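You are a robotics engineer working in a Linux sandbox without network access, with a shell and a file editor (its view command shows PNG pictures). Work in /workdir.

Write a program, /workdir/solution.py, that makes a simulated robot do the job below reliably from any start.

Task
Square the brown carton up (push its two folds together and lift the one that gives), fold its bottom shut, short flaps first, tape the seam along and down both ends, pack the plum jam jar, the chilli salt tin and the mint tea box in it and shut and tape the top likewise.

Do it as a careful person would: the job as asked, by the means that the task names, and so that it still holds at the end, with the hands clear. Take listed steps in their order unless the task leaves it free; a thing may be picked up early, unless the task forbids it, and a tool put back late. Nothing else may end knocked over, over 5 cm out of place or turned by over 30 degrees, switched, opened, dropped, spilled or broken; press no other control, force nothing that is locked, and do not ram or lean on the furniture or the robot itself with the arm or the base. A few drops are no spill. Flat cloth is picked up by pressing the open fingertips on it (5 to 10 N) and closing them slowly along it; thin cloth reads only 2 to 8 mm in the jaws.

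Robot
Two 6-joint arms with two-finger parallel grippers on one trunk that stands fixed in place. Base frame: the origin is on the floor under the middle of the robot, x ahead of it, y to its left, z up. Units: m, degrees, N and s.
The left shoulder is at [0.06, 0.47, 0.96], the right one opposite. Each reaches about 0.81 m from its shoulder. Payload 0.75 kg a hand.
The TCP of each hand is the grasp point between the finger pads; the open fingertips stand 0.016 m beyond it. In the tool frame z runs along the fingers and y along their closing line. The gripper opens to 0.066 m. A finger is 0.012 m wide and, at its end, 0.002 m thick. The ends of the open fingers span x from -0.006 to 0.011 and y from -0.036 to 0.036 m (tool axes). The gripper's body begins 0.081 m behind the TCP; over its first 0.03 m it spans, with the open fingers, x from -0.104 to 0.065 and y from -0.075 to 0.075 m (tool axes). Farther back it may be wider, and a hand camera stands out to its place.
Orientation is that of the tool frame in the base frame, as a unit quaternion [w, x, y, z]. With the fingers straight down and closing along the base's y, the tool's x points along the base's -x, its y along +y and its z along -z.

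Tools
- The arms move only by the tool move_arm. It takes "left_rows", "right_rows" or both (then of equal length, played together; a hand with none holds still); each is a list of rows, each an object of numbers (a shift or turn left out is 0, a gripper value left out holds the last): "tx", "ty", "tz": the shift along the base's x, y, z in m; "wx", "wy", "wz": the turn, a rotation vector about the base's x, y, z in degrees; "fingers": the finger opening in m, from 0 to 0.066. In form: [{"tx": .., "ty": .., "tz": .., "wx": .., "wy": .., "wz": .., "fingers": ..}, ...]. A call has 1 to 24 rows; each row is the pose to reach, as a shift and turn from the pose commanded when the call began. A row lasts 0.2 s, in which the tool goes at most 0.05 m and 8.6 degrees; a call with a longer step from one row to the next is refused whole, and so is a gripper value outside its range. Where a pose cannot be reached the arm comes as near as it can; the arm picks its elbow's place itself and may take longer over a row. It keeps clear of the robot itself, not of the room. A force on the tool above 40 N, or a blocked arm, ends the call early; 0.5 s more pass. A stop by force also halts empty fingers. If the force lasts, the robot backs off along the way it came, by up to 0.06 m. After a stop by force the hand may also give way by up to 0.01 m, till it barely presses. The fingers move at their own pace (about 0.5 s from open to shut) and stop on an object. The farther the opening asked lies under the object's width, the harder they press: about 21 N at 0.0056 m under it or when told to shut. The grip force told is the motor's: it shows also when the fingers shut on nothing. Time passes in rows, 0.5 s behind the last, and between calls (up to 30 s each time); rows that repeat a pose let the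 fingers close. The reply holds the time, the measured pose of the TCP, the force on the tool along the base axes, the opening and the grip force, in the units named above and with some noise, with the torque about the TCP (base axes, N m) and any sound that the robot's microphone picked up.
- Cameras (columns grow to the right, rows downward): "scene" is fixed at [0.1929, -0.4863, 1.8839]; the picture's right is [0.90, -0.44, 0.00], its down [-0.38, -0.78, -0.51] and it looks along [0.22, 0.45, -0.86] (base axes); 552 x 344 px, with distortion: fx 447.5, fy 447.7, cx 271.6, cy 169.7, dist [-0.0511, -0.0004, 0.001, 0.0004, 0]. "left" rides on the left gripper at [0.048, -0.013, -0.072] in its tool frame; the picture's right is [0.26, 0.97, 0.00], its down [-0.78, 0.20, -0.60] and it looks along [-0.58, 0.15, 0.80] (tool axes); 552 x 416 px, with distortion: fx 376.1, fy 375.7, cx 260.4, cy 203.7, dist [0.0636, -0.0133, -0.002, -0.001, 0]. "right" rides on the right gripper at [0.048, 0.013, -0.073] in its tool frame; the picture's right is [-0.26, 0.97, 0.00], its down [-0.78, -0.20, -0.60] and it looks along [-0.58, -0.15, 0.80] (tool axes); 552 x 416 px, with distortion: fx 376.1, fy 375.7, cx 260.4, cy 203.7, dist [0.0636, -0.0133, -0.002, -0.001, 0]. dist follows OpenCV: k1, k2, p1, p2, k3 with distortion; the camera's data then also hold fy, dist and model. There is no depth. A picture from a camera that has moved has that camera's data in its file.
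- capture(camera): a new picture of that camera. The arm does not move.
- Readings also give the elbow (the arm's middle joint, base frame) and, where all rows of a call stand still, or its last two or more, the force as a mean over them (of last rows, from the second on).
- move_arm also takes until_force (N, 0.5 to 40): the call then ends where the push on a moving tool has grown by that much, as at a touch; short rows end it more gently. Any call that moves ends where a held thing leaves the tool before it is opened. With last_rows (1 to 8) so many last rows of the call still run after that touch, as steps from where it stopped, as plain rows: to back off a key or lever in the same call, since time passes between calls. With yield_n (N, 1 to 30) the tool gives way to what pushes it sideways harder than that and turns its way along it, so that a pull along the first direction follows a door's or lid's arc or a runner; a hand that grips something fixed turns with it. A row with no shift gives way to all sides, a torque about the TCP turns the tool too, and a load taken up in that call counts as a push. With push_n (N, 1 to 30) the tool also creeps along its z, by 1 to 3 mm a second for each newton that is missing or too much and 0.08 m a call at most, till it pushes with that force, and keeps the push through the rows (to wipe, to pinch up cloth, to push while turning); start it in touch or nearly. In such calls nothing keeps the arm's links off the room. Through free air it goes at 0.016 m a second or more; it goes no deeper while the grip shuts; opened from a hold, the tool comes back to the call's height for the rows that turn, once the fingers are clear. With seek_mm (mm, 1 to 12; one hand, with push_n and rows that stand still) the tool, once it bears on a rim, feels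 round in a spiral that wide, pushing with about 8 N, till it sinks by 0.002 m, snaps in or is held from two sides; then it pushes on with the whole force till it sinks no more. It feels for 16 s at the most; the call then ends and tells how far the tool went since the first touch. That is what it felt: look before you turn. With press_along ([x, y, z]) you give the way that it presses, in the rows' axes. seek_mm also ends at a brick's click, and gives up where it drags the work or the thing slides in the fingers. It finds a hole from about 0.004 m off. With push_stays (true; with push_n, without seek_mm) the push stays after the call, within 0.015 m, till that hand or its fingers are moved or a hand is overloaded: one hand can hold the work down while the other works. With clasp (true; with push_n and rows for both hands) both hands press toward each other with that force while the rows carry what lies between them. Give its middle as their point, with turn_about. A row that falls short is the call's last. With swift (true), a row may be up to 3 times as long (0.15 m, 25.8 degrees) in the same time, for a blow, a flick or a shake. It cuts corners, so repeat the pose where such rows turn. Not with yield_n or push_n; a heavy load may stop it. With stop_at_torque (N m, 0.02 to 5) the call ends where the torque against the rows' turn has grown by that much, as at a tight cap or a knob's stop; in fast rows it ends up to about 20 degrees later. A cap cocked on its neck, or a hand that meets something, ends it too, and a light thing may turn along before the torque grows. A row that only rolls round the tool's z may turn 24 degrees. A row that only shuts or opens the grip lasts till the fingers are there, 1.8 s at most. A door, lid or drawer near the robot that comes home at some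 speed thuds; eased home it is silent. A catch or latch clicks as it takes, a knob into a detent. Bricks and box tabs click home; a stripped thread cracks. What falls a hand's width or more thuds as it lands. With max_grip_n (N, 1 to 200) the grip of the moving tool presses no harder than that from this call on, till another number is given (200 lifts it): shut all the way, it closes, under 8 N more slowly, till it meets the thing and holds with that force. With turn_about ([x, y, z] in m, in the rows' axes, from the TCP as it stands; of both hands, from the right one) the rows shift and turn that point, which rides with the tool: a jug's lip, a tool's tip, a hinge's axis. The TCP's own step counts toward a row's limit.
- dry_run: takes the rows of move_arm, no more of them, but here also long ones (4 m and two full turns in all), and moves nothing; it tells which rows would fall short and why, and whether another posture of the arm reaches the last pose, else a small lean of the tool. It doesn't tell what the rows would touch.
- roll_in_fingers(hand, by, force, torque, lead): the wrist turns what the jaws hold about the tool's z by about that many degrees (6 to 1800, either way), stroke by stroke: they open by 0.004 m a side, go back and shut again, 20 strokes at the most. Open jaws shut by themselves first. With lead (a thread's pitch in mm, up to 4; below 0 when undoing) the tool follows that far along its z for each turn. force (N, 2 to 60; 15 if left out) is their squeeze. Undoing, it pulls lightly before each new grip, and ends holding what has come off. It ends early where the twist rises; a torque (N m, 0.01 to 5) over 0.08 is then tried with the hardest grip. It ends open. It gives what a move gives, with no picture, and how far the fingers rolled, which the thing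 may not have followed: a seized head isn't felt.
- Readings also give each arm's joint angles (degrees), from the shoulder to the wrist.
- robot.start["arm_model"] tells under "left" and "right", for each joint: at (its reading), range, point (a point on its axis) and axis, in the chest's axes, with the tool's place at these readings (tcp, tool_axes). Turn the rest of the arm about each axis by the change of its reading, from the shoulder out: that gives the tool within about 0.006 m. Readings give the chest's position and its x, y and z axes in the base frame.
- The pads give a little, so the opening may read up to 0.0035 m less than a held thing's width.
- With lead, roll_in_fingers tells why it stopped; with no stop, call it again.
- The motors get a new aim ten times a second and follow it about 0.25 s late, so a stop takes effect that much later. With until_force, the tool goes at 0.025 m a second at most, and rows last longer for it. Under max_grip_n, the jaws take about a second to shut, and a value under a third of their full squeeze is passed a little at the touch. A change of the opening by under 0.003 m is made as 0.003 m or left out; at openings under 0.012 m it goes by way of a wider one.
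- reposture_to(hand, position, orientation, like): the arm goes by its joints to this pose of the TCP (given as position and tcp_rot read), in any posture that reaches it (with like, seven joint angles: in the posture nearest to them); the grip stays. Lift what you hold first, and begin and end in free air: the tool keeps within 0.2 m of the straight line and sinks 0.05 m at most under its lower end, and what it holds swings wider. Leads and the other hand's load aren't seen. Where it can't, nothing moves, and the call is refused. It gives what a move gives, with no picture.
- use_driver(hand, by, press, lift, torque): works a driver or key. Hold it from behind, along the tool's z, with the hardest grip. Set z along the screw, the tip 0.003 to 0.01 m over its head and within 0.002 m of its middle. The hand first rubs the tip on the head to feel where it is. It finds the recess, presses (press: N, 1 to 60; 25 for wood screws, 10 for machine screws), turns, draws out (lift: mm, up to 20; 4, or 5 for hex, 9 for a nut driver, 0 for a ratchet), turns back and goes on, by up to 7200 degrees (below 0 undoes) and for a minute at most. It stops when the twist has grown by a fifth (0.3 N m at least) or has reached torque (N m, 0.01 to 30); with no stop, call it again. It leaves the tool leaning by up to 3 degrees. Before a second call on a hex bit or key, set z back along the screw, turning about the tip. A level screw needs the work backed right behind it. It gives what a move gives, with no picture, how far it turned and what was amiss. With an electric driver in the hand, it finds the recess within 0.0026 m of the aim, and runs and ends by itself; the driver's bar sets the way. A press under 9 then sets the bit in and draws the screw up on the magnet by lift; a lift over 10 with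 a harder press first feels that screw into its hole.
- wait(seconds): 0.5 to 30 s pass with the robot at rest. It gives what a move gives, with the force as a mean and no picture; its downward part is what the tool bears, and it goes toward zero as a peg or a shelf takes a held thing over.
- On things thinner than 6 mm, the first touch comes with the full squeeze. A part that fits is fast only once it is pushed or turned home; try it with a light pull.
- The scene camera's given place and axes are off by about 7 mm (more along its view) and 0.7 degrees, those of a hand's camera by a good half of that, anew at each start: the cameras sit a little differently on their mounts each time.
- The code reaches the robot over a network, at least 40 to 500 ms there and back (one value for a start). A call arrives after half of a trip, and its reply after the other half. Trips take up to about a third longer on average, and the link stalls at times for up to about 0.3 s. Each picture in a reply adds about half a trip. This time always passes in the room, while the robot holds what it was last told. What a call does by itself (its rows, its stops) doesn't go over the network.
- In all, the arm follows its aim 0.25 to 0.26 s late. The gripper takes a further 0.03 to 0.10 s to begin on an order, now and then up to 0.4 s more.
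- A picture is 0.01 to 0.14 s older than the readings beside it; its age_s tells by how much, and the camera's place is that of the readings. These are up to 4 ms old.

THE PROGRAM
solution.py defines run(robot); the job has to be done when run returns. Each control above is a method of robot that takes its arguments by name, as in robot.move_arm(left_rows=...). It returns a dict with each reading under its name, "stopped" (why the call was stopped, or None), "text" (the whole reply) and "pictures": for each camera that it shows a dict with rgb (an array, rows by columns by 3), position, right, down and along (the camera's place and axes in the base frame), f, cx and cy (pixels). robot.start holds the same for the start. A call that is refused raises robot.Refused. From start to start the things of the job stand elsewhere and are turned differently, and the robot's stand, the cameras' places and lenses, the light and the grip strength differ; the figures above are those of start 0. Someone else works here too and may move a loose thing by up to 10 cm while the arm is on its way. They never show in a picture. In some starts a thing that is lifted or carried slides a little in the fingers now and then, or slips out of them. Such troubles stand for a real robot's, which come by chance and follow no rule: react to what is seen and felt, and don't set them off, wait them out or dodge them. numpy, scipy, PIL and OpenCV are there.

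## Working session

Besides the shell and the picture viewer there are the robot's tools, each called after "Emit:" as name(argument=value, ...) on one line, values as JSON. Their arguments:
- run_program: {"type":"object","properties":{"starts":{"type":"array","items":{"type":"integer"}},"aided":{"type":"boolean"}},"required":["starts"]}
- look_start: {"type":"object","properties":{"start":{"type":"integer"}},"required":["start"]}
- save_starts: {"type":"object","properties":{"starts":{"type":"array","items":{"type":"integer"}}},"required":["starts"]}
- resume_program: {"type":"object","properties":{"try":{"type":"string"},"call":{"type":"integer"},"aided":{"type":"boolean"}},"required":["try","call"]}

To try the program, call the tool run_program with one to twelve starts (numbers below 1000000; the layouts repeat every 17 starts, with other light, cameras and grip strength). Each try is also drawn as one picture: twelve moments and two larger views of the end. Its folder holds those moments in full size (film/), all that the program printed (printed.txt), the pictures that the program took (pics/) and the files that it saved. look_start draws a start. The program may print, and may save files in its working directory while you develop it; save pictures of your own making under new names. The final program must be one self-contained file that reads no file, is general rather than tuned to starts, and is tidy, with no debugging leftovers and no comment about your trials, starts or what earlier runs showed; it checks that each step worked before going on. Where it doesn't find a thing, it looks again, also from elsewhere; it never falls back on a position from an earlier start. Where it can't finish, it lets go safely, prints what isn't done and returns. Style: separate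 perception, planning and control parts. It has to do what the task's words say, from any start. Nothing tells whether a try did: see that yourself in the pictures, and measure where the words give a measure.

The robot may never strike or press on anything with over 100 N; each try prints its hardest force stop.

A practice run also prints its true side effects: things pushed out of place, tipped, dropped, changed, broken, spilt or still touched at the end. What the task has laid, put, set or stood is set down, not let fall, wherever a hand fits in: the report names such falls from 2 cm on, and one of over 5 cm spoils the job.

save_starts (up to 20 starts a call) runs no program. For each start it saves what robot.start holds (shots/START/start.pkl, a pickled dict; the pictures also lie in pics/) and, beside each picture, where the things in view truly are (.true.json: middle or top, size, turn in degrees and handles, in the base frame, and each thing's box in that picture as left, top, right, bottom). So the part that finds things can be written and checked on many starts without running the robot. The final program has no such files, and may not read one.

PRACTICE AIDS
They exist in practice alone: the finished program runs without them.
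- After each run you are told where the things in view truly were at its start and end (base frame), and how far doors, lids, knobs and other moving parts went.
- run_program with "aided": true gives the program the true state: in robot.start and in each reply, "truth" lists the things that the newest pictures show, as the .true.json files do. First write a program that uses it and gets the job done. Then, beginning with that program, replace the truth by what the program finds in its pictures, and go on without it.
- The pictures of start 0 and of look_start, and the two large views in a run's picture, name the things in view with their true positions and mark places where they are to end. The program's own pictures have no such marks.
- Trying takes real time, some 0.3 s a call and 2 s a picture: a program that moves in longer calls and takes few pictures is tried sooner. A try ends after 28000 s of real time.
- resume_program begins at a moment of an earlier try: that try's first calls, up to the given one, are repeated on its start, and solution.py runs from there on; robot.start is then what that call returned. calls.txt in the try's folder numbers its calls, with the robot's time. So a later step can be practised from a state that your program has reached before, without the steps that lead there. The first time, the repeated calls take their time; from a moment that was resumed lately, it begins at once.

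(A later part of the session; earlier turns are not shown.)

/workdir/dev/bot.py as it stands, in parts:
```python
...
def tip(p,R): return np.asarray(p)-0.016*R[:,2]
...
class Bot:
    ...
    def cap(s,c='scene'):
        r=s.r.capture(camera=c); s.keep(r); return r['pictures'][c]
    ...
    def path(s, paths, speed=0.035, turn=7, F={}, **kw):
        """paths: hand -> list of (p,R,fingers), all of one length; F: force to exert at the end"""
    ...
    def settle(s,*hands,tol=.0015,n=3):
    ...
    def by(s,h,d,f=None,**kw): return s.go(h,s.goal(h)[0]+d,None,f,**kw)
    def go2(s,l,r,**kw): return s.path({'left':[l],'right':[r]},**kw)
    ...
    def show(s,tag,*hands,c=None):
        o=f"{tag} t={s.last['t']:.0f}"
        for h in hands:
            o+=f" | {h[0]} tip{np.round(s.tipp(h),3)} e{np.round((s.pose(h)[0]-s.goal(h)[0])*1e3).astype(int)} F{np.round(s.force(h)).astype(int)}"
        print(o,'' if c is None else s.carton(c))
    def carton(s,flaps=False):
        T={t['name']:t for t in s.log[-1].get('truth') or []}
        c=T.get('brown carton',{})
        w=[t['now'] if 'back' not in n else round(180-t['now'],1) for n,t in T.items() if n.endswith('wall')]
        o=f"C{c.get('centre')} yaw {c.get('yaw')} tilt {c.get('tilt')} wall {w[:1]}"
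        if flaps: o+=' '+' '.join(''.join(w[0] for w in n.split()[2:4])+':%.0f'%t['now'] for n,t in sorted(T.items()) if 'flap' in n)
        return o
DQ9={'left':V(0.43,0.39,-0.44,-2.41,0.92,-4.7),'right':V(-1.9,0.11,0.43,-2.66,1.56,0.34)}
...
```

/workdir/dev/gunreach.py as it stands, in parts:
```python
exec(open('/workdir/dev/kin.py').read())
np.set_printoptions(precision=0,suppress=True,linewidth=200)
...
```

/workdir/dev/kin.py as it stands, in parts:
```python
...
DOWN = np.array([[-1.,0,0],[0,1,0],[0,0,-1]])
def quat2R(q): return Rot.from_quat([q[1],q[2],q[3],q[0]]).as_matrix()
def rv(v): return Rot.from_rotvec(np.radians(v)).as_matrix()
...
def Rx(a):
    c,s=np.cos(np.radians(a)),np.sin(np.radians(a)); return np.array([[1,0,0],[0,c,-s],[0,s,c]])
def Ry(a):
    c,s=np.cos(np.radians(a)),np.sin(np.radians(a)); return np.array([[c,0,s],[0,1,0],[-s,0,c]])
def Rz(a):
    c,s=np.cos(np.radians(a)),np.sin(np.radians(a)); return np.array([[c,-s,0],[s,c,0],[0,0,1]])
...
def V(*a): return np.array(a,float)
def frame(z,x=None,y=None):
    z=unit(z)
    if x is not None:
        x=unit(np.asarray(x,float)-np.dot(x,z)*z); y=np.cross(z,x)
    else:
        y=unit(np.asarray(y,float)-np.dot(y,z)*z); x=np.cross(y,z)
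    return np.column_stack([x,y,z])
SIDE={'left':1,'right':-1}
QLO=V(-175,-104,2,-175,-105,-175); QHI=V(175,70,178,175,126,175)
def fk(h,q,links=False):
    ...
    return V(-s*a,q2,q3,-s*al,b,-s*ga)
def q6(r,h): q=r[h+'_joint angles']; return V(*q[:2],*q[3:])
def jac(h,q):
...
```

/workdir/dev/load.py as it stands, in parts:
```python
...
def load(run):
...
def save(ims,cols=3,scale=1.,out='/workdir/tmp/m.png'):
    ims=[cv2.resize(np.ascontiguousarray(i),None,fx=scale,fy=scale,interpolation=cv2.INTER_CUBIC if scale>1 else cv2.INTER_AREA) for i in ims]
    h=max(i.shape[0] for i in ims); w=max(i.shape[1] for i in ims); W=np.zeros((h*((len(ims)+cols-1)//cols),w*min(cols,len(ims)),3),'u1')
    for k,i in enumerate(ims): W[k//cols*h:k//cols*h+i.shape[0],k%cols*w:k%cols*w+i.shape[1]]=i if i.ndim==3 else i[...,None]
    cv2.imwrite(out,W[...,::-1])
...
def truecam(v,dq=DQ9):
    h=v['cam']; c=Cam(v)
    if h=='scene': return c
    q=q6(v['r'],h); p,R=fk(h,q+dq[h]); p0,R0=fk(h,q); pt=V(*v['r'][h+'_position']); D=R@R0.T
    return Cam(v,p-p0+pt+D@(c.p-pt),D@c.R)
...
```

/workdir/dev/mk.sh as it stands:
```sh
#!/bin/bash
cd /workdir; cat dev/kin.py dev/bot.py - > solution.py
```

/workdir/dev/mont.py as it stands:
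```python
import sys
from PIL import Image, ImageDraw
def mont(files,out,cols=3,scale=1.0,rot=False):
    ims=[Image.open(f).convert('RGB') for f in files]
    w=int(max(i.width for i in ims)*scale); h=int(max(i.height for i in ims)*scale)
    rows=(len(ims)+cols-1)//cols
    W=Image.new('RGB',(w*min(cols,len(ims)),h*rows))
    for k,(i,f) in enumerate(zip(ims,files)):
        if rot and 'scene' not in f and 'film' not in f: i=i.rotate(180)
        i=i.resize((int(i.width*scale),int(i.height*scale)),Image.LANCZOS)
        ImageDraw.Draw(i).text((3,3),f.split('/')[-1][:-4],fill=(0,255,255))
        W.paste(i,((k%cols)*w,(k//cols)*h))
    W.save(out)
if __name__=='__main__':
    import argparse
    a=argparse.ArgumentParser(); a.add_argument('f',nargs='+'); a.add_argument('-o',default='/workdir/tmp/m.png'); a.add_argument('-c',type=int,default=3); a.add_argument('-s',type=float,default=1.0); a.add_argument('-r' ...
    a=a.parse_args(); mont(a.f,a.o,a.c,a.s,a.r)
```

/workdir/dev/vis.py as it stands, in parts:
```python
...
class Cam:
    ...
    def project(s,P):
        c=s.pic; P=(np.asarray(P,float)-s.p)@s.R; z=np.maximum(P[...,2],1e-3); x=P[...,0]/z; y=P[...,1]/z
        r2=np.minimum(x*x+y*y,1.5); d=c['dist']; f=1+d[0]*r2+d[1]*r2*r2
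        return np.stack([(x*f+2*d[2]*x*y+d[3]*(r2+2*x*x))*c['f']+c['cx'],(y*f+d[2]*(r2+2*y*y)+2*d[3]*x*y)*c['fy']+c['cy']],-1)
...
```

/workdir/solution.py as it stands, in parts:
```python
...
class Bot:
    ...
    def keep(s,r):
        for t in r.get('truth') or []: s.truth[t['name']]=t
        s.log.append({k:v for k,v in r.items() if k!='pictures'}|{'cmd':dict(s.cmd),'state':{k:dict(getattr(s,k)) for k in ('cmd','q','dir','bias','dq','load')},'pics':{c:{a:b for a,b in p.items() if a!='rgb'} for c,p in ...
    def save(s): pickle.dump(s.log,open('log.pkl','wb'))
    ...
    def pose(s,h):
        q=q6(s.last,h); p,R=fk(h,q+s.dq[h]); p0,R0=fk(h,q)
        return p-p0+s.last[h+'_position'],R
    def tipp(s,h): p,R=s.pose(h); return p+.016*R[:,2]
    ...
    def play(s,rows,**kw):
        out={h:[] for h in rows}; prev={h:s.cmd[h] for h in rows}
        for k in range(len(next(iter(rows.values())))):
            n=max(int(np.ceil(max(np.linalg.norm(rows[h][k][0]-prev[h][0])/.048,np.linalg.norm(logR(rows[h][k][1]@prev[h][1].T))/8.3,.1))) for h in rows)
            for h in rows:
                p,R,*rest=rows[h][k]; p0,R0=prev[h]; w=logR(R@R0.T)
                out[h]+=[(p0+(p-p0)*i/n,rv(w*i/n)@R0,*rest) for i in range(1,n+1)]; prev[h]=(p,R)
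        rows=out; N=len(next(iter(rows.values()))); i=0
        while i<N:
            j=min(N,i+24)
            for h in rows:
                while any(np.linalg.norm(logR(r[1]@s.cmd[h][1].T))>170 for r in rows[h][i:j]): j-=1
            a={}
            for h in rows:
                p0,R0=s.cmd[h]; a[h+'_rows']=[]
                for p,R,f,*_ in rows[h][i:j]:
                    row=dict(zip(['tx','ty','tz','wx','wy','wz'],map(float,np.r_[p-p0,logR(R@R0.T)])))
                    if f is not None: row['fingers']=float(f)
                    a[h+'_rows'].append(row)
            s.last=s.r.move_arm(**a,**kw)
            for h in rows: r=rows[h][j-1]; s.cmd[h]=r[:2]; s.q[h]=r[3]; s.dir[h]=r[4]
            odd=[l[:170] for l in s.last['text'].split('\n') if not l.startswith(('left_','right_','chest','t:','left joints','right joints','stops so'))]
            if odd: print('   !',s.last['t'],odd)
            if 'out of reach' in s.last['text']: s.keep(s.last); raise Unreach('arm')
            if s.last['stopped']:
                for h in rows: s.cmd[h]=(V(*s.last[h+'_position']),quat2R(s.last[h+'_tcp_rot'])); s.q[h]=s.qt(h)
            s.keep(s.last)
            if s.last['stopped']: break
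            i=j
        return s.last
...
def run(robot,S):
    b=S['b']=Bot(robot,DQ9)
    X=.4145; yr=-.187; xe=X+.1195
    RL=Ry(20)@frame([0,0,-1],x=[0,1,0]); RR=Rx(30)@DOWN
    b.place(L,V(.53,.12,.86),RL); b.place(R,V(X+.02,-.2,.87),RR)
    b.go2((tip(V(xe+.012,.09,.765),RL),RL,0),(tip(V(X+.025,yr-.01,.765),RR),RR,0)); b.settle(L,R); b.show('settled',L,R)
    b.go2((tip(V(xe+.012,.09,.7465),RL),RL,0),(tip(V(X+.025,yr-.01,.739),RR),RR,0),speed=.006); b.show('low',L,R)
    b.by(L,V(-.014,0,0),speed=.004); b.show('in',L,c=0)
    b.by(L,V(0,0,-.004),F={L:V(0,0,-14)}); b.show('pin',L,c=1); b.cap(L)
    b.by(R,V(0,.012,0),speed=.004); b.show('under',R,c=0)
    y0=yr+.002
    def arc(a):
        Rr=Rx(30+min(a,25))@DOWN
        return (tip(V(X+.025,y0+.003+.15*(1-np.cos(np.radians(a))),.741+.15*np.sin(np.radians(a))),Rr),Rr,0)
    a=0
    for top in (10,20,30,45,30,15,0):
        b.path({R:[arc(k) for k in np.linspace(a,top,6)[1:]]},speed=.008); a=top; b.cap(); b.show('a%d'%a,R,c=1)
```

Emit:
run_program(starts=[9], aided=true)

```text
start 9: the program ran to its end; ended at 0 s after 0 calls; force stops 0; side effects: none; picture: runs/018_start9/film.png
truly, at the start (base frame, m): brown carton middle [0.415, 0.07, 0.742], turned -90.0 degrees; plum jam jar middle [0.583, -0.303, 0.775], turned 97.0 degrees; brown carton inside top [0.372, 0.07, 0.818], turned -90.0 degrees; chilli salt tin middle [0.494, -0.313, 0.77], turned 97.0 degrees; mint tea box middle [0.404, -0.324, 0.777], turned 97.0 degrees; brown carton left bottom flap middle [0.332, 0.1, 0.748], turned to 0.0 degrees (shut 90.0, open 0.0); brown carton front bottom flap middle [0.328, 0.07, 0.742], turned to 0.0 degrees (shut 90.0, open 0.0); brown carton left wall middle [0.415, 0.1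, 0.748], turned to 2.0 degrees (shut 90.0, open 0.0); pantry tray middle [0.494, -0.313, 0.746], turned 97.0 degrees; brown carton right wall middle [0.414, -0.11, 0.744], turned to 2.0 degrees (shut 90.0, open 0.0); brown carton left top flap middle [0.497, 0.1, 0.748], turned to 0.0 degrees (shut 90.0, open 0.0); brown carton front top flap middle [0.501, 0.07, 0.742], turned to 0.0 degrees (shut 90.0, open 0.0); brown carton back wall middle [0.414, -0.08, 0.751], turned to 178.0 degrees (shut 90.0, open 0.0); brown carton back bottom flap middle [0.328, -0.08, 0.751], turned to 0.0 degrees (shut 90.0, open 0.0); brown carton back top flap middle [0.501, -0.08, 0.751], turned to 0.0 degrees (shut 90.0, open 0.0); red tape gun middle [0.456, 0.35, 0.769], turned 0.0 degrees
truly, at the end (base frame, m): brown carton middle [0.415, 0.07, 0.742], turned -90.0 degrees; plum jam jar middle [0.583, -0.303, 0.775], turned 97.0 degrees; brown carton inside top [0.372, 0.07, 0.818], turned -90.0 degrees; chilli salt tin middle [0.494, -0.313, 0.77], turned 97.0 degrees; mint tea box middle [0.404, -0.324, 0.777], turned 97.0 degrees; brown carton left bottom flap middle [0.332, 0.1, 0.748], turned to 0.0 degrees (shut 90.0, open 0.0); brown carton front bottom flap middle [0.328, 0.07, 0.742], turned to 0.0 degrees (shut 90.0, open 0.0); brown carton left wall middle [0.415, 0.1, 0.748], turned to 2.0 degrees (shut 90.0, open 0.0); pantry tray middle [0.494, -0.313, 0.746], turned 97.0 degrees; brown carton right wall middle [0.414, -0.11, 0.744], turned to 2.0 degrees (shut 90.0, open 0.0); brown carton left top flap middle [0.497, 0.1, 0.748], turned to 0.0 degrees (shut 90.0, open 0.0); brown carton front top flap middle [0.501, 0.07, 0.742], turned to 0.0 degrees (shut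 90.0, open 0.0); brown carton back wall middle [0.414, -0.08, 0.751], turned to 178.0 degrees (shut 90.0, open 0.0); brown carton back bottom flap middle [0.328, -0.08, 0.751], turned to 0.0 degrees (shut 90.0, open 0.0); brown carton back top flap middle [0.501, -0.08, 0.751], turned to 0.0 degrees (shut 90.0, open 0.0); red tape gun middle [0.456, 0.35, 0.769], turned 0.0 degrees
truly, parts that move: brown carton left bottom flap turns from 90 (shut) to 0 (open) degrees: 0 at the start, 0 to 0 on the way, 0 at the end; brown carton front bottom flap turns from 90 (shut) to 0 (open) degrees: 0 at the start, 0 to 0 on the way, 0 at the end; brown carton left wall turns from 90 (shut) to 0 (open) degrees: 2 at the start, 2 to 2 on the way, 2 at the end; brown carton right wall turns from 90 (shut) to 0 (open) degrees: 2 at the start, 2 to 2 on the way, 2 at the end; brown carton left top flap turns from 90 (shut) to 0 (open) degrees: 0 at the start, 0 to 0 on the way, 0 at the end; brown carton front top flap turns from 90 (shut) to 0 (open) degrees: 0 at the start, 0 to 0 on the way, 0 at the end; brown carton back wall turns from 90 (shut) to 0 (open) degrees: 178 at the start, 178 to 178 on the way, 178 at the end; brown carton back bottom flap turns from 90 (shut) to 0 (open) degrees: 0 at the start, 0 to 0 on the way, 0 at the end
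['solution.py", line 176, in run', 'solution.py", line 201, in run', 'lution.py", line 157, in place'] TypeError: unsupported operand type(s) for -: 'NoneType' and 'float'
```

```bash
cd /workdir; cat > dev/mock.py <<'E'
"""python3 dev/mock.py [start] [run call]: runs solution.py against a kinematic stand-in, to find poses out of reach"""
import sys,pickle,runpy,os,copy,json,glob
import numpy as np
os.makedirs('/workdir/tmp/mock',exist_ok=True); os.chdir('/workdir/tmp/mock')
exec(open('/workdir/dev/kin.py').read())
M=runpy.run_path('/workdir/solution.py')
class Mock:
    class Refused(Exception): pass
    def __init__(s):
        n=sys.argv[1] if len(sys.argv)>1 else '9'
        s.start=pickle.load(open(f'/workdir/shots/{n}/start.pkl','rb')); s.pics=s.start['pictures']
        T=json.load(open(f'/workdir/shots/{n}/pics/000_scene.true.json')); s.start['truth']=T if isinstance(T,list) else T['things']
        if len(sys.argv)>2:
            L=[r for r in pickle.load(open(glob.glob(f'/workdir/runs/{sys.argv[2]}*/log.pkl')[0],'rb')) if 't' in r]
            s.start=min(L,key=lambda r:abs(r['t']-float(sys.argv[3]))) if len(sys.argv)>3 else L[-1]
        s.r=dict(s.start); s.q={h:q6(s.r,h) for h in SIDE}; s.cmd={h:fk(h,s.q[h]+M['sag'](h,s.q[h])) for h in SIDE}
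    def rep(s,dt):
        s.r=dict(s.r,t=s.r['t']+dt,stopped=None,text='t:')
        for h in SIDE:
            q=s.q[h]-M['sag'](h,s.q[h]); p,R=fk(h,q); x,y,z,w=Rot.from_matrix(R).as_quat()
            s.r[h+'_position']=list(p); s.r[h+'_tcp_rot']=[w,x,y,z]; s.r[h+'_joint angles']=list(np.insert(q,2,0))
        return s.r
    def move_arm(s,**k):
        for h in SIDE:
            p0,R0=s.cmd[h]
            for r in k.get(h+'_rows') or []:
                s.cmd[h]=(p0+V(r['tx'],r['ty'],r['tz']),rv([r['wx'],r['wy'],r['wz']])@R0); q=M['ik_near'](h,*s.cmd[h],s.q[h])
                if q is None: print('MOCK: command out of reach',h,s.cmd[h][0]); continue
                if np.abs(q-s.q[h]).max()>25: print('MOCK: jump',h,s.q[h].round(),q.round())
                s.q[h]=q; p,R=s.cmd[h]
                B=p+np.array([[x,y,z] for x in(-.03,.065) for y in(-.075,.075) for z in(-.081,-.11)]+[[-.104,0,-.081],[-.104,0,-.11],[0,0,-.2]])@R.T
                if (B[:,2]<.745).any(): print('MOCK: body on table',h,p.round(3))
                if ((B[:,0]<.19)&(B[:,2]<.845)).any(): print('MOCK: body on platform',h,p.round(3))
        return s.rep(.2*len(k.get('left_rows') or k.get('right_rows'))+.5)
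    def reposture_to(s,hand,position,orientation,like=None):
        s.cmd[hand]=(V(*position),quat2R(orientation)); s.q[hand]=M['ik_near'](hand,*s.cmd[hand],np.delete(like,2))
        if (s.q[hand]<QLO).any() or (s.q[hand]>QHI).any(): print('MOCK: limit',hand,s.q[hand].round())
        return s.rep(2)
    def wait(s,seconds): return s.rep(seconds)
    def capture(s,camera): return {'pictures':{camera:s.pics[camera]},'truth':s.r.get('truth')}
import builtins; P=builtins.print
builtins.print=lambda *a,**k:P(*a,**k) if 'MOCK' in str(a[:1]) or 'Error' in str(a) or 'Unreach' in str(a) or os.environ.get('V') else None
m=Mock(); M['run'](m); P('mock done, t=%.0f'%m.r['t'])
E
sed -i 's/RL=Ry(20)@frame/RL=Rx(-25)@Ry(15)@frame/; s/b.place(L,V(.53,.12,.86),RL)/b.place(L,V(.53,.14,.84),RL)/' solution.py; python3 dev/mock.py
```

```text
['solution.py", line 176, in run', 'solution.py", line 202, in run', 'solution.py", line 153, in go2', 'olution.py", line 107, in path'] <run_path>.Unreach: left [0.5434 0.111  0.7993] [ 27.4069  71.69    22.7308  28.7962  88.525  -67.4501]
mock done, t=4
```

```bash
cd /workdir; dev/mk.sh <<'EOF'
@guarded
def run(robot,S):
    b=S['b']=Bot(robot,DQ9)
    X=.4145; RL=Rx(-20)@DOWN; RR=Rx(20)@DOWN
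    b.go2((V(X,.15,.86),RL,0),(V(X,-.16,.86),RR,0))
    P=lambda x,z:((tip(V(x,.13,z),RL),RL,0),(tip(V(x,-.14,z),RR),RR,0))
    b.go2(*P(X,.765)); b.settle(L,R); F={L:V(0,0,-4),R:V(0,0,-4)}
    b.go2(*P(X,.751),speed=.005,F=F); b.go2(*P(X+.035,.751),speed=.008,F=F); b.show('drag',L,R); b.go2(*P(X+.035,.80)); b.cap(); print(b.carton())
    X,c=b.truth['brown carton left wall']['centre'][:2]; c-=.03
    if X<.42: X=.45
    yr=c-.257; xe=X-.1195
    RL=Ry(-20)@frame([0,0,-1],x=[0,1,0]); RR=Rx(30)@DOWN
    b.go2((tip(V(xe-.012,c,.80),RL),RL,0),(tip(V(X-.025,yr-.01,.80),RR),RR,0))
    b.go2((tip(V(xe-.012,c,.765),RL),RL,0),(tip(V(X-.025,yr-.01,.765),RR),RR,0)); b.settle(L,R); b.show('settled',L,R)
    b.go2((tip(V(xe-.012,c,.7465),RL),RL,0),(tip(V(X-.025,yr-.01,.739),RR),RR,0),speed=.006); b.show('low',L,R)
    b.by(L,V(.014,0,0),speed=.004); b.show('in',L,c=0)
    b.by(L,V(0,0,-.004),F={L:V(0,0,-14)}); b.show('pin',L,c=1); b.cap(L)
    b.by(R,V(0,.012,0),speed=.004); b.show('under',R,c=0)
    y0=yr+.002
    def arc(a):
        Rr=Rx(30+min(a,25))@DOWN
        return (tip(V(X-.025,y0+.003+.15*(1-np.cos(np.radians(a))),.741+.15*np.sin(np.radians(a))),Rr),Rr,0)
    a=0
    for top in (10,20,30,45,30,15,0):
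        b.path({R:[arc(k) for k in np.linspace(a,top,6)[1:]]},speed=.008); a=top; b.cap(); b.show('a%d'%a,R,c=1)
EOF
python3 dev/mock.py
```

```text
mock done, t=30
```

Emit:
run_program(starts=[9], aided=true)

```text
start 9: the program ran to its end; ended at 44 s after 31 calls; force stops 0; side effects: carton back is still touched; picture: runs/019_start9/film.png
truly, at the start (base frame, m): brown carton middle [0.415, 0.07, 0.742], turned -90.0 degrees; plum jam jar middle [0.583, -0.303, 0.775], turned 97.0 degrees; brown carton inside top [0.372, 0.07, 0.818], turned -90.0 degrees; chilli salt tin middle [0.494, -0.313, 0.77], turned 97.0 degrees; mint tea box middle [0.404, -0.324, 0.777], turned 97.0 degrees; brown carton left bottom flap middle [0.332, 0.1, 0.748], turned to 0.0 degrees (shut 90.0, open 0.0); brown carton front bottom flap middle [0.328, 0.07, 0.742], turned to 0.0 degrees (shut 90.0, open 0.0); brown carton left wall middle [0.415, 0.1, 0.748], turned to 2.0 degrees (shut 90.0, open 0.0); pantry tray middle [0.494, -0.313, 0.746], turned 97.0 degrees; brown carton right wall middle [0.414, -0.11, 0.744], turned to 2.0 degrees (shut 90.0, open 0.0); brown carton left top flap middle [0.497, 0.1, 0.748], turned to 0.0 degrees (shut 90.0, open 0.0); brown carton front top flap middle [0.501, 0.07, 0.742], turned to 0.0 degrees (shut 90.0, open 0.0); brown carton back wall middle [0.414, -0.08, 0.751], turned to 178.0 degrees (shut 90.0, open 0.0); brown carton back bottom flap middle [0.328, -0.08, 0.751], turned to 0.0 degrees (shut 90.0, open 0.0); brown carton back top flap middle [0.501, -0.08, 0.751], turned to 0.0 degrees (shut 90.0, open 0.0); red tape gun middle [0.456, 0.35, 0.769], turned 0.0 degrees
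truly, at the end (base frame, m): plum jam jar middle [0.583, -0.303, 0.775], turned 97.0 degrees; brown carton inside top [0.419, 0.081, 0.822], turned -94.0 degrees; chilli salt tin middle [0.494, -0.313, 0.77], turned 97.0 degrees; mint tea box middle [0.404, -0.326, 0.777], turned 95.0 degrees; brown carton front bottom flap middle [0.375, 0.086, 0.745], turned to -0.0 degrees (shut 90.0, open 0.0); brown carton left bottom flap middle [0.381, 0.116, 0.753], turned to 0.0 degrees (shut 90.0, open 0.0); brown carton right wall middle [0.45, -0.099, 0.742], turned to 2.0 degrees (shut 90.0, open 0.0); brown carton right bottom flap middle [0.368, -0.094, 0.742], turned to 0.0 degrees (shut 90.0, open 0.0); brown carton back wall middle [0.452, -0.069, 0.749], turned to 178.0 degrees (shut 90.0, open 0.0); brown carton back bottom flap middle [0.366, -0.063, 0.749], turned to 0.0 degrees (shut 90.0, open 0.0); brown carton left wall middle [0.463, 0.111, 0.753], turned to 2.0 degrees (shut 90.0, open 0.0); brown carton back top flap middle [0.538, -0.074, 0.749], turned to 0.0 degrees (shut 90.0, open 0.0); pantry tray middle [0.494, -0.313, 0.746], turned 97.0 degrees; brown carton front top flap middle [0.548, 0.076, 0.745], turned to 0.0 degrees (shut 90.0, open 0.0); brown carton left top flap middle [0.546, 0.106, 0.753], turned to 0.0 degrees (shut 90.0, open 0.0); red tape gun middle [0.456, 0.35, 0.769], turned 0.0 degrees
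truly, parts that move: brown carton left bottom flap turns from 90 (shut) to 0 (open) degrees: 0 at the start, 0 to 0 on the way, 0 at the end; brown carton front bottom flap turns from 90 (shut) to 0 (open) degrees: 0 at the start, -0.1 to 0 on the way, -0 at the end; brown carton left wall turns from 90 (shut) to 0 (open) degrees: 2 at the start, 2 to 2 on the way, 2 at the end; brown carton right wall turns from 90 (shut) to 0 (open) degrees: 2 at the start, 2 to 2 on the way, 2 at the end; brown carton left top flap turns from 90 (shut) to 0 (open) degrees: 0 at the start, 0 to 0 on the way, 0 at the end; brown carton front top flap turns from 90 (shut) to 0 (open) degrees: 0 at the start, 0 to 0 on the way, 0 at the end; brown carton back wall turns from 90 (shut) to 0 (open) degrees: 178 at the start, 178 to 178 on the way, 178 at the end; brown carton back bottom flap turns from 90 (shut) to 0 (open) degrees: 0 at the start, 0 to 0 on the way, 0 at the end
drag t=9 | l tip[0.445 0.132 0.749] e[-4  1 -1] F[-5  4  6] | r tip[ 0.445 -0.141  0.751] e[-4 -1  0] F[-6 -4  8] 
C[0.447, 0.071, 0.742] yaw -91.0 tilt 0 wall [2.0]
settled t=19 | l tip[0.316 0.071 0.765] e[-1  0  0] F[ 0 -1  1] | r tip[ 0.424 -0.196  0.766] e[1 0 1] F[ 0  1 -3] 
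low t=21 | l tip[0.315 0.072 0.746] e[-1  1  0] F[0 0 1] | r tip[ 0.426 -0.194  0.746] e[3 2 7] F[-6 -6 13] 
in t=22 | l tip[0.327 0.069 0.747] e[-4 -2  0] F[-3  4  2] C[0.453, 0.072, 0.745] yaw -91.0 tilt 2 wall [2.0]
pin t=24 | l tip[0.326 0.071 0.741] e[-4  0 -2] F[-5  7 19] C[0.453, 0.072, 0.745] yaw -91.0 tilt 2 wall [2.0] bb:0 bt:0 fb:-0 ft:0 lb:0 lt:0
under t=26 | r tip[ 0.43  -0.188  0.746] e[ 7 -5  7] F[-4 -6 11] CNone yaw None tilt None wall [2.0]
a10 t=28 | r tip[ 0.423 -0.178  0.767] e[0 1 0] F[ 3  2 -1] CNone yaw None tilt None wall [2.0] bb:0 bt:0 fb:-0 ft:0 lb:0 lt:0 rb:0
a20 t=30 | r tip[ 0.423 -0.171  0.793] e[0 1 1] F[ 3  1 -2] CNone yaw None tilt None wall [2.0] bb:0 bt:0 fb:-0 ft:0 lb:0 lt:0 rb:0
a30 t=33 | r tip[ 0.423 -0.163  0.815] e[ 0 -2 -1] F[ 0  0 -2] CNone yaw None tilt None wall [2.0] bb:0 bt:0 fb:-0 ft:0 lb:0 lt:0 rb:0
a45 t=36 | r tip[ 0.424 -0.138  0.846] e[ 1 -1 -1] F[ 1  0 -2] CNone yaw None tilt None wall [2.0] bb:0 bt:0 fb:-0 ft:0 lb:0 lt:0 rb:0
a30 t=38 | r tip[ 0.423 -0.161  0.817] e[0 0 1] F[0 0 1] CNone yaw None tilt None wall [2.0] bb:0 bt:0 fb:-0 ft:0 lb:0 lt:0 rb:0
a15 t=41 | r tip[ 0.424 -0.177  0.781] e[ 1 -1  1] F[-3 -1  1] CNone yaw None tilt None wall [2.0] bb:0 bt:0 fb:-0 ft:0 lb:0 lt:0 rb:0
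a0 t=43 | r tip[ 0.426 -0.181  0.746] e[3 0 5] F[-4 -4  9] CNone yaw None tilt None wall [2.0] bb:0 bt:0 fb:-0 ft:0 lb:0 lt:0 rb:0
```

```bash
cd /workdir; sed -n 1,14p runs/019_start9/calls.txt | tr '\n' ';'; dev/mk.sh <<'EOF'
@guarded
def run(robot,S):
    b=S['b']=Bot(robot,DQ9,'019_start9'); b.cap()
    c=b.truth['brown carton']; print(b.carton()); A=Rz(c['yaw']+90); O=V(*c['centre'][:2],0); W=lambda x,y,z:O+A@V(x,y,z)
    RL=A@Ry(-20)@frame([0,0,-1],x=[0,1,0]); RR=A@Rx(22)@DOWN; xe=-.1195; yr=-.257
    b.go2((tip(W(xe-.012,0,.80),RL),RL,0),(tip(W(-.025,yr-.012,.80),RR),RR,0))
    b.go2((tip(W(xe-.012,0,.765),RL),RL,0),(tip(W(-.025,yr-.014,.765),RR),RR,0)); b.settle(L,R); b.show('settled',L,R)
    b.go2((tip(W(xe-.012,0,.7465),RL),RL,0),(tip(W(-.025,yr-.014,.740),RR),RR,0),speed=.006); b.show('low',L,R)
    b.by(L,A@V(.014,0,0),speed=.004); b.show('in',L,c=0)
    b.by(L,V(0,0,-.004),F={L:V(0,0,-12)}); b.show('pin',L,c=1); b.cap(L); b.cap(R)
    b.by(R,A@V(0,.019,0),speed=.004); b.show('under',R,c=0)
    def arc(a):
        Rr=A@Rx(22+min(a,35))@DOWN
        return (tip(W(-.025,yr+.006+.15*(1-np.cos(np.radians(a))),.741+.15*np.sin(np.radians(a))),Rr),Rr,0)
    a=0
    for top in (10,20,30,45,30,15,0):
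        b.path({R:[arc(k) for k in np.linspace(a,top,6)[1:]]},speed=.008); a=top; b.cap(); b.show('a%d'%a,R,c=1)
EOF
```

```text
1 2.0 s move_arm;2 3.5 s move_arm;3 4.7 s move_arm;4 5.8 s move_arm;5 7.3 s move_arm;6 9.3 s move_arm;7 10.6 s move_arm;8 11.0 s capture;9 15.0 s move_arm;10 16.4 s move_arm;11 17.6 s move_arm;12 18.7 s move_arm;13 20.7 s move_arm;14 22.4 s move_arm;
```

Emit:
resume_program(try="019_start9", call=7, aided=true)

```text
start 9: the program ran to its end; ended at 45 s after 25 calls; force stops 0; side effects: carton back is still touched; picture: runs/020_start9/film.png
truly, at the start (base frame, m): brown carton middle [0.415, 0.07, 0.742], turned -90.0 degrees; plum jam jar middle [0.583, -0.303, 0.775], turned 97.0 degrees; brown carton inside top [0.372, 0.07, 0.818], turned -90.0 degrees; chilli salt tin middle [0.494, -0.313, 0.77], turned 97.0 degrees; mint tea box middle [0.404, -0.324, 0.777], turned 97.0 degrees; brown carton left bottom flap middle [0.332, 0.1, 0.748], turned to 0.0 degrees (shut 90.0, open 0.0); brown carton front bottom flap middle [0.328, 0.07, 0.742], turned to 0.0 degrees (shut 90.0, open 0.0); brown carton left wall middle [0.415, 0.1, 0.748], turned to 2.0 degrees (shut 90.0, open 0.0); pantry tray middle [0.494, -0.313, 0.746], turned 97.0 degrees; brown carton right wall middle [0.414, -0.11, 0.744], turned to 2.0 degrees (shut 90.0, open 0.0); brown carton left top flap middle [0.497, 0.1, 0.748], turned to 0.0 degrees (shut 90.0, open 0.0); brown carton front top flap middle [0.501, 0.07, 0.742], turned to 0.0 degrees (shut 90.0, open 0.0); brown carton back wall middle [0.414, -0.08, 0.751], turned to 178.0 degrees (shut 90.0, open 0.0); brown carton back bottom flap middle [0.328, -0.08,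 0.751], turned to 0.0 degrees (shut 90.0, open 0.0); brown carton back top flap middle [0.501, -0.08, 0.751], turned to 0.0 degrees (shut 90.0, open 0.0); red tape gun middle [0.456, 0.35, 0.769], turned 0.0 degrees
truly, at the end (base frame, m): plum jam jar middle [0.583, -0.303, 0.775], turned 97.0 degrees; brown carton inside top [0.424, 0.088, 0.822], turned -94.0 degrees; chilli salt tin middle [0.494, -0.313, 0.77], turned 97.0 degrees; brown carton front bottom flap middle [0.38, 0.094, 0.745], turned to 0.0 degrees (shut 90.0, open 0.0); brown carton left bottom flap middle [0.386, 0.123, 0.753], turned to 0.0 degrees (shut 90.0, open 0.0); brown carton right wall middle [0.453, -0.092, 0.742], turned to 2.0 degrees (shut 90.0, open 0.0); brown carton right bottom flap middle [0.371, -0.086, 0.742], turned to 0.0 degrees (shut 90.0, open 0.0); brown carton back wall middle [0.455, -0.062, 0.749], turned to 178.0 degrees (shut 90.0, open 0.0); brown carton back bottom flap middle [0.369, -0.056, 0.749], turned to 0.0 degrees (shut 90.0, open 0.0); brown carton left wall middle [0.468, 0.117, 0.753], turned to 2.0 degrees (shut 90.0, open 0.0); brown carton back top flap middle [0.541, -0.069, 0.749], turned to 0.0 degrees (shut 90.0, open 0.0); pantry tray middle [0.494, -0.313, 0.746], turned 97.0 degrees; brown carton front top flap middle [0.552, 0.081, 0.745], turned to 0.0 degrees (shut 90.0, open 0.0); brown carton left top flap middle [0.55, 0.111, 0.753], turned to 0.0 degrees (shut 90.0, open 0.0); red tape gun middle [0.456, 0.35, 0.769], turned 0.0 degrees; tea towel middle [0.534, -0.551, 0.752], its own corners [[0.391, -0.412, 0.741], [0.41, -0.655, 0.741], [0.662, -0.678, 0.741], [0.659, -0.445, 0.741]], 48% lying open
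truly, parts that move: brown carton left bottom flap turns from 90 (shut) to 0 (open) degrees: 0 at the start, 0 to 0 on the way, 0 at the end; brown carton front bottom flap turns from 90 (shut) to 0 (open) degrees: 0 at the start, 0 to 0 on the way, 0 at the end; brown carton left wall turns from 90 (shut) to 0 (open) degrees: 2 at the start, 2 to 2 on the way, 2 at the end; brown carton right wall turns from 90 (shut) to 0 (open) degrees: 2 at the start, 2 to 2 on the way, 2 at the end; brown carton left top flap turns from 90 (shut) to 0 (open) degrees: 0 at the start, 0 to 0 on the way, 0 at the end; brown carton front top flap turns from 90 (shut) to 0 (open) degrees: 0 at the start, 0 to 0 on the way, 0 at the end; brown carton back wall turns from 90 (shut) to 0 (open) degrees: 178 at the start, 178 to 178 on the way, 178 at the end; brown carton back bottom flap turns from 90 (shut) to 0 (open) degrees: 0 at the start, 0 to 0 on the way, 0 at the end
C[0.447, 0.071, 0.742] yaw -91.0 tilt 0 wall [2.0]
settled t=19 | l tip[0.315 0.073 0.766] e[-1  0  1] F[ 2 -4 -3] | r tip[ 0.417 -0.2    0.764] e[ 0 -1 -1] F[ 1  1 -2] 
low t=21 | l tip[0.315 0.075 0.747] e[0 1 0] F[-1  0  0] | r tip[ 0.417 -0.2    0.746] e[ 0 -1  6] F[-6 -5 14] 
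in t=22 | l tip[0.327 0.072 0.746] e[-2 -1  0] F[-3  3  1] C[0.453, 0.072, 0.745] yaw -92.0 tilt 2 wall [2.0]
pin t=24 | l tip[0.327 0.074 0.741] e[-2  1 -2] F[-4  4 14] C[0.454, 0.072, 0.745] yaw -92.0 tilt 2 wall [2.0] bb:0 bt:0 fb:0 ft:0 lb:0 lt:0
under t=27 | r tip[ 0.426 -0.187  0.745] e[ 8 -6  5] F[-2 -5  9] CNone yaw None tilt None wall [2.0]
a10 t=29 | r tip[ 0.418 -0.177  0.766] e[ 0  0 -1] F[ 2  2 -2] CNone yaw None tilt None wall [2.0] bb:0 bt:0 fb:0 ft:0 lb:0 lt:0 rb:0
a20 t=31 | r tip[ 0.419 -0.171  0.792] e[ 1 -1  0] F[ 2  1 -2] CNone yaw None tilt None wall [2.0] bb:0 bt:0 fb:0 ft:0 lb:0 lt:0 rb:0
a30 t=34 | r tip[ 0.418 -0.16   0.817] e[0 0 1] F[0 0 0] CNone yaw None tilt None wall [2.0] bb:0 bt:0 fb:0 ft:0 lb:0 lt:0 rb:0
a45 t=36 | r tip[ 0.42  -0.137  0.846] e[ 1 -2 -1] F[ 0  0 -2] CNone yaw None tilt None wall [2.0] bb:0 bt:0 fb:0 ft:0 lb:0 lt:0 rb:0
a30 t=39 | r tip[ 0.421 -0.161  0.815] e[ 2 -2 -1] F[ 2  0 -2] CNone yaw None tilt None wall [2.0] bb:0 bt:0 fb:0 ft:0 lb:0 lt:0 rb:0
a15 t=42 | r tip[ 0.42  -0.176  0.779] e[ 2 -2 -1] F[-3 -1  2] CNone yaw None tilt None wall [2.0] bb:0 bt:0 fb:0 ft:0 lb:0 lt:0 rb:0
a0 t=44 | r tip[ 0.421 -0.18   0.746] e[ 3 -1  5] F[-4 -4  8] CNone yaw None tilt None wall [2.0] bb:0 bt:0 fb:0 ft:0 lb:0 lt:0 rb:0
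```

```bash
cd /workdir; ls runs/020_start9/pics/ | grep png | tr '\n' ' '; python3 dev/mont.py -r $(ls runs/020_start9/pics/*left.png | tail -n 1) $(ls runs/020_start9/pics/*right.png | tail -n 1) $(ls runs/020_start9/pics/*scene.png | tail -n 5 | head -1) -c 3 -s 1
```

```text
010_scene.png 020_left.png 021_right.png 025_scene.png 027_scene.png 029_scene.png 031_scene.png 033_scene.png 035_scene.png 037_scene.png 
```

View /workdir/tmp/m.png

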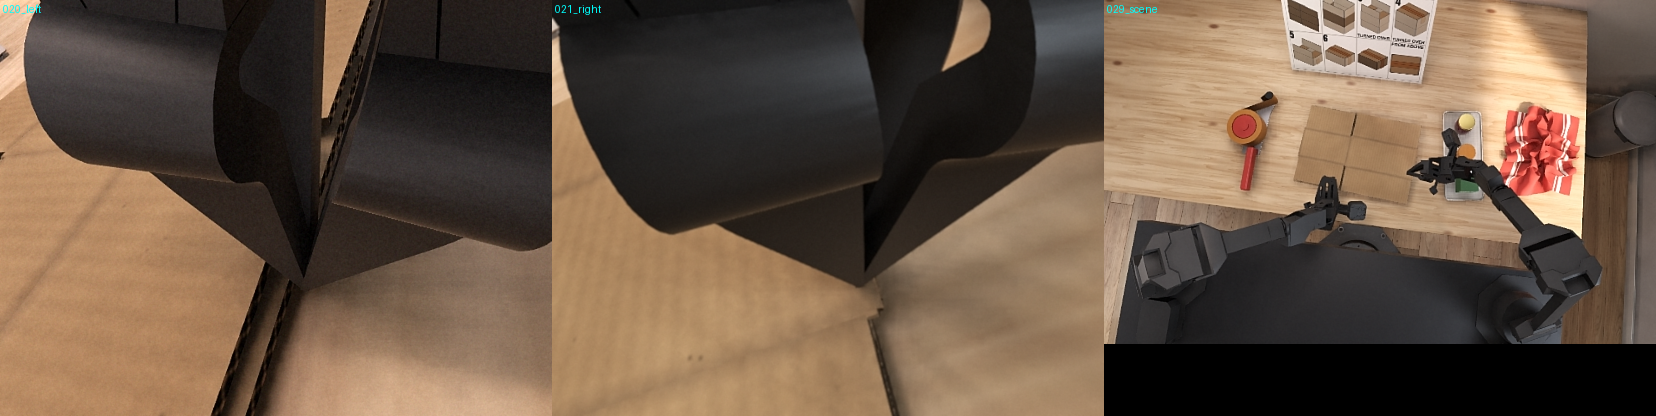

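```bash
cd /workdir; python3 - <<'E'
exec(open('/workdir/dev/load.py').read())
def draw(v,cam,O,A):
    im=v['rgb'].copy()
    def seg(a,b,c=(0,255,0)):
        P=O+np.linspace(a,b,30)@A.T; uv=cam.project(P); ok=((P-cam.p)@cam.R[:,2])>.03
        for u in uv[ok]: cv2.circle(im,tuple(np.round(u).astype(int)),1,c,-1)
    z=.751
    for x in (-.1235,-.0485,.0485,.1235): seg(V(x,-.255,z),V(x,-.045,z))
    for x in (-.1195,-.0445,.0445,.1195): seg(V(x,-.045,z),V(x,.105,.746))
    for y,zz in ((-.255,z),(-.045,z),(.105,.746)): seg(V(-.12,y,zz),V(.12,y,zz))
    if v['cam']!='scene':
        h=v['cam']; p,R=fk(h,q6(v['r'],h)+DQ9[h])
        for x in (-.006,.011): cv2.circle(im,tuple(np.round(cam.project(p+R@V(x,0,.016))).astype(int)),3,(255,0,0),-1)
    return im[::-1,::-1]
L,vs=load('020')
ims=[draw(v,truecam(v),V(.454,.072,0),Rz(-2)) for v in vs if v['cam']!='scene']
L,vs=load('011')
ims+=[draw(v,truecam(v),V(.4145,.07,0),Rz(0)) for v in vs if v['cam']=='right'][::3][:4]
save(ims,3)
E
```

```text
(no output)
```

View /workdir/tmp/m.png

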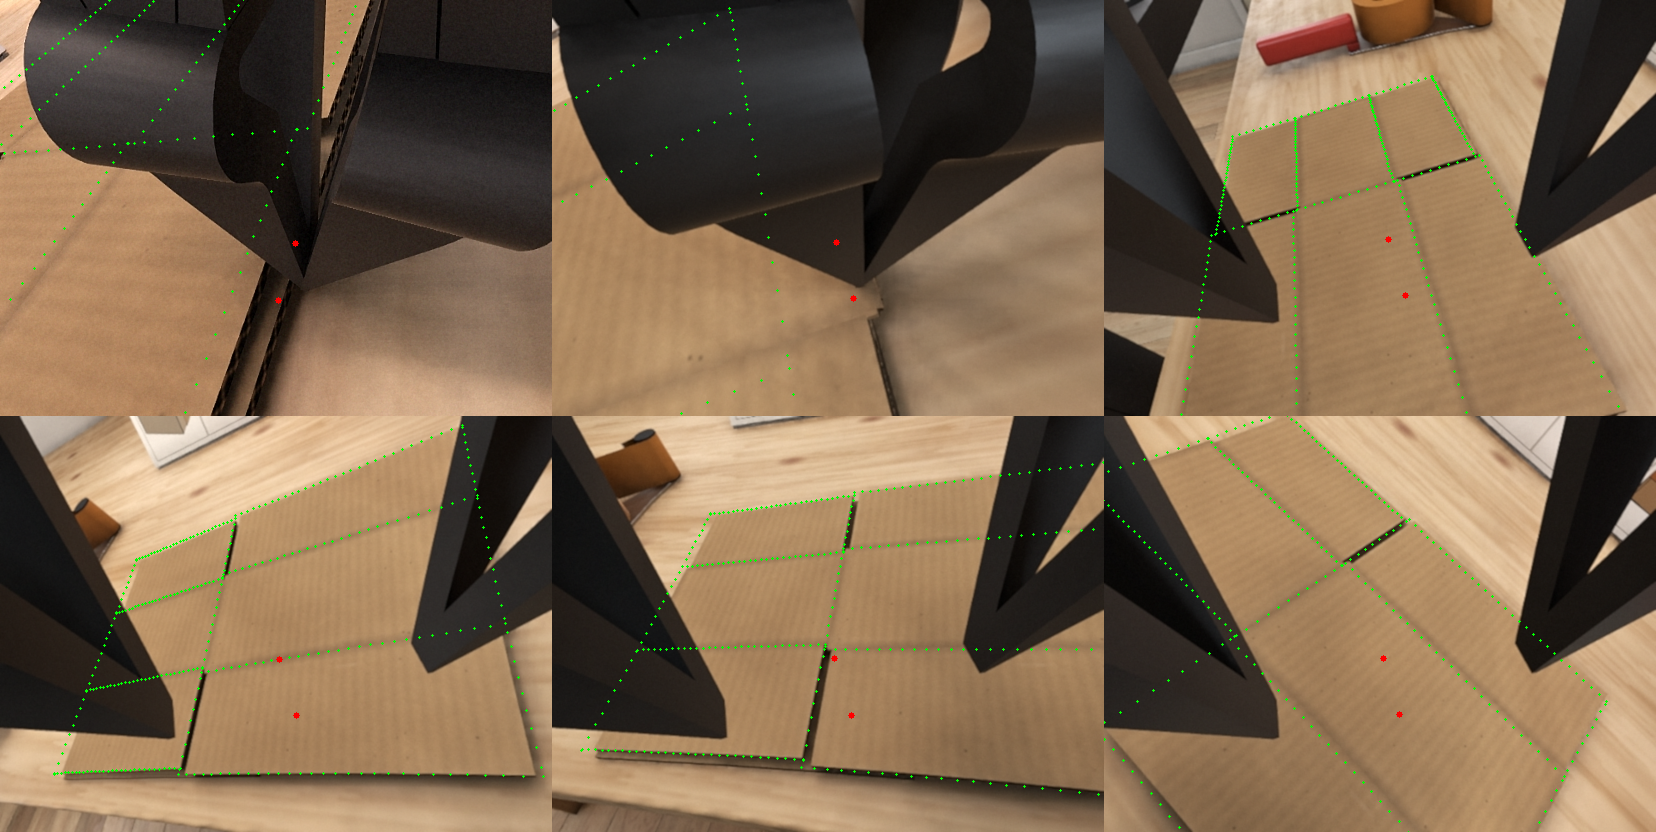

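```bash
cd /workdir; cat >> dev/load.py <<'E'
def drawflat(v,cam,O,A):
    im=v['rgb'].copy()
    def seg(a,b,c=(0,255,0)):
        P=O+np.linspace(a,b,30)@A.T; uv=cam.project(P); ok=((P-cam.p)@cam.R[:,2])>.03
        for u in uv[ok]: cv2.circle(im,tuple(np.round(u).astype(int)),1,c,-1)
    z=.751
    for x in (-.1235,-.0485,.0485,.1235): seg(V(x,-.255,z),V(x,-.045,z))
    for x in (-.1195,-.0445,.0445,.1195): seg(V(x,-.045,z),V(x,.105,.746))
    for y,zz in ((-.255,z),(-.045,z),(.105,.746)): seg(V(-.12,y,zz),V(.12,y,zz))
    return im[::-1,::-1] if v['cam']!='scene' else im
E
python3 - <<'E'
exec(open('/workdir/dev/load.py').read())
L,vs=load('016')
ims=[drawflat(v,truecam(v),V(.4145,.07,0),Rz(0)) for v in vs if v['cam']=='right'][:1]
L,vs=load('011')
for v in vs:
    if v['cam']=='right': print(q6(v['r'],'right'))
L,vs=load('020')
for v in vs[:3]:
    print(v['cam'],q6(v['r'],'right'),v['r']['right_position'],fk('right',q6(v['r'],'right')+DQ9['right'])[0])
    for t in v['truth']:
        if 'wall' in t['name'] or t['name']=='brown carton': print('  ',t)
ims+=[drawflat(vs[0],truecam(vs[0]),V(.447,.071,0),Rz(-1))]
save(ims,2,1.3)
E
```

```text
[ 36.   37.7  60.7  12.9  85.9 -60.2]
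[ 32.4  11.7  98.6  13.4  80.9 -48.7]
[ 31.5  47.2  53.2  22.8 103.8 -19.2]
[ 44.6  10.5 116.6  40.9  42.4  -5.6]
[ 63.1  20.9  99.8 -10.4  46.1  25.4]
[ 49.7   8.3 105.2  33.3  52.4  44.3]
[62.5 27.  87.1 10.8 54.1 33.8]
[61.3 35.2 65.5 -1.2 90.4  4.3]
[ 26.1  17.   96.7  10.2  66.1 -72.5]
[60.5 45.1 51.4 -9.8 95.1  1.9]
[64.2 33.8 79.7  5.8 44.3 97.1]
[55.3 19.2 95.5  2.7 61.4 12.5]
[49.3 55.1 34.9 28.7 91.4 39.5]
[ 38.4  29.4  85.9  16.9  65.2 -49.9]
[64.4 16.8 91.4 -5.6 80.   2.5]
[ 50.1  11.9 102.1  -4.8  62.4 -35.4]
scene [35.4 34.5 89.8 25.8 44.7 18.4] [0.4433, -0.1234, 0.82] [ 0.449 -0.145  0.814]
   {'name': 'brown carton', 'centre': [0.447, 0.071, 0.742], 'size': [0.21, 0.096, 0.004], 'yaw': -91.0, 'tilt': 0, 'foot_top_z': [0.74, 0.743]}
   {'name': 'brown carton left wall', 'centre': [0.448, 0.101, 0.748], 'moves': 'turns', 'axis': [-1.0, 0.01, 0.0], 'pivot': [0.447, 0.026, 0.749], 'now': 2.0, 'shut_open': [90.0, 0.0]}
   {'name': 'brown carton right wall', 'centre': [0.445, -0.11, 0.744], 'moves': 'turns', 'axis': [-1.0, 0.01, 0.0], 'pivot': [0.446, -0.034, 0.743], 'now': 2.0, 'shut_open': [90.0, 0.0]}
   {'name': 'brown carton back wall', 'centre': [0.446, -0.079, 0.751], 'moves': 'turns', 'axis': [-1.0, 0.01, 0.0], 'pivot': [0.445, -0.184, 0.749], 'now': 178.0, 'shut_open': [90.0, 0.0]}
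left [ 29.7  33.1 107.5  40.5  31.5  -2.1] [0.418, -0.1874, 0.7648] [ 0.419 -0.205  0.76 ]
   {'name': 'brown carton right wall', 'centre': [0.449, -0.108, 0.742], 'moves': 'turns', 'axis': [-1.0, 0.03, 0.0], 'pivot': [0.451, -0.033, 0.744], 'now': 2.0, 'shut_open': [90.0, 0.0]}
   {'name': 'brown carton back wall', 'centre': [0.449, -0.078, 0.749], 'moves': 'turns', 'axis': [-1.0, 0.03, 0.0], 'pivot': [0.447, -0.183, 0.744], 'now': 178.0, 'shut_open': [90.0, 0.0]}
   {'name': 'brown carton left wall', 'centre': [0.454, 0.102, 0.753], 'moves': 'turns', 'axis': [-1.0, 0.03, 0.0], 'pivot': [0.452, 0.027, 0.751], 'now': 2.0, 'shut_open': [90.0, 0.0]}
right [ 29.7  33.1 107.5  40.5  31.5  -2.1] [0.418, -0.1874, 0.7648] [ 0.419 -0.205  0.76 ]
   {'name': 'brown carton right wall', 'centre': [0.449, -0.108, 0.742], 'moves': 'turns', 'axis': [-1.0, 0.03, 0.0], 'pivot': [0.451, -0.033, 0.744], 'now': 2.0, 'shut_open': [90.0, 0.0]}
   {'name': 'brown carton back wall', 'centre': [0.449, -0.078, 0.749], 'moves': 'turns', 'axis': [-1.0, 0.03, 0.0], 'pivot': [0.447, -0.183, 0.744], 'now': 178.0, 'shut_open': [90.0, 0.0]}
   {'name': 'brown carton left wall', 'centre': [0.454, 0.102, 0.753], 'moves': 'turns', 'axis': [-1.0, 0.03, 0.0], 'pivot': [0.452, 0.027, 0.751], 'now': 2.0, 'shut_open': [90.0, 0.0]}
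```

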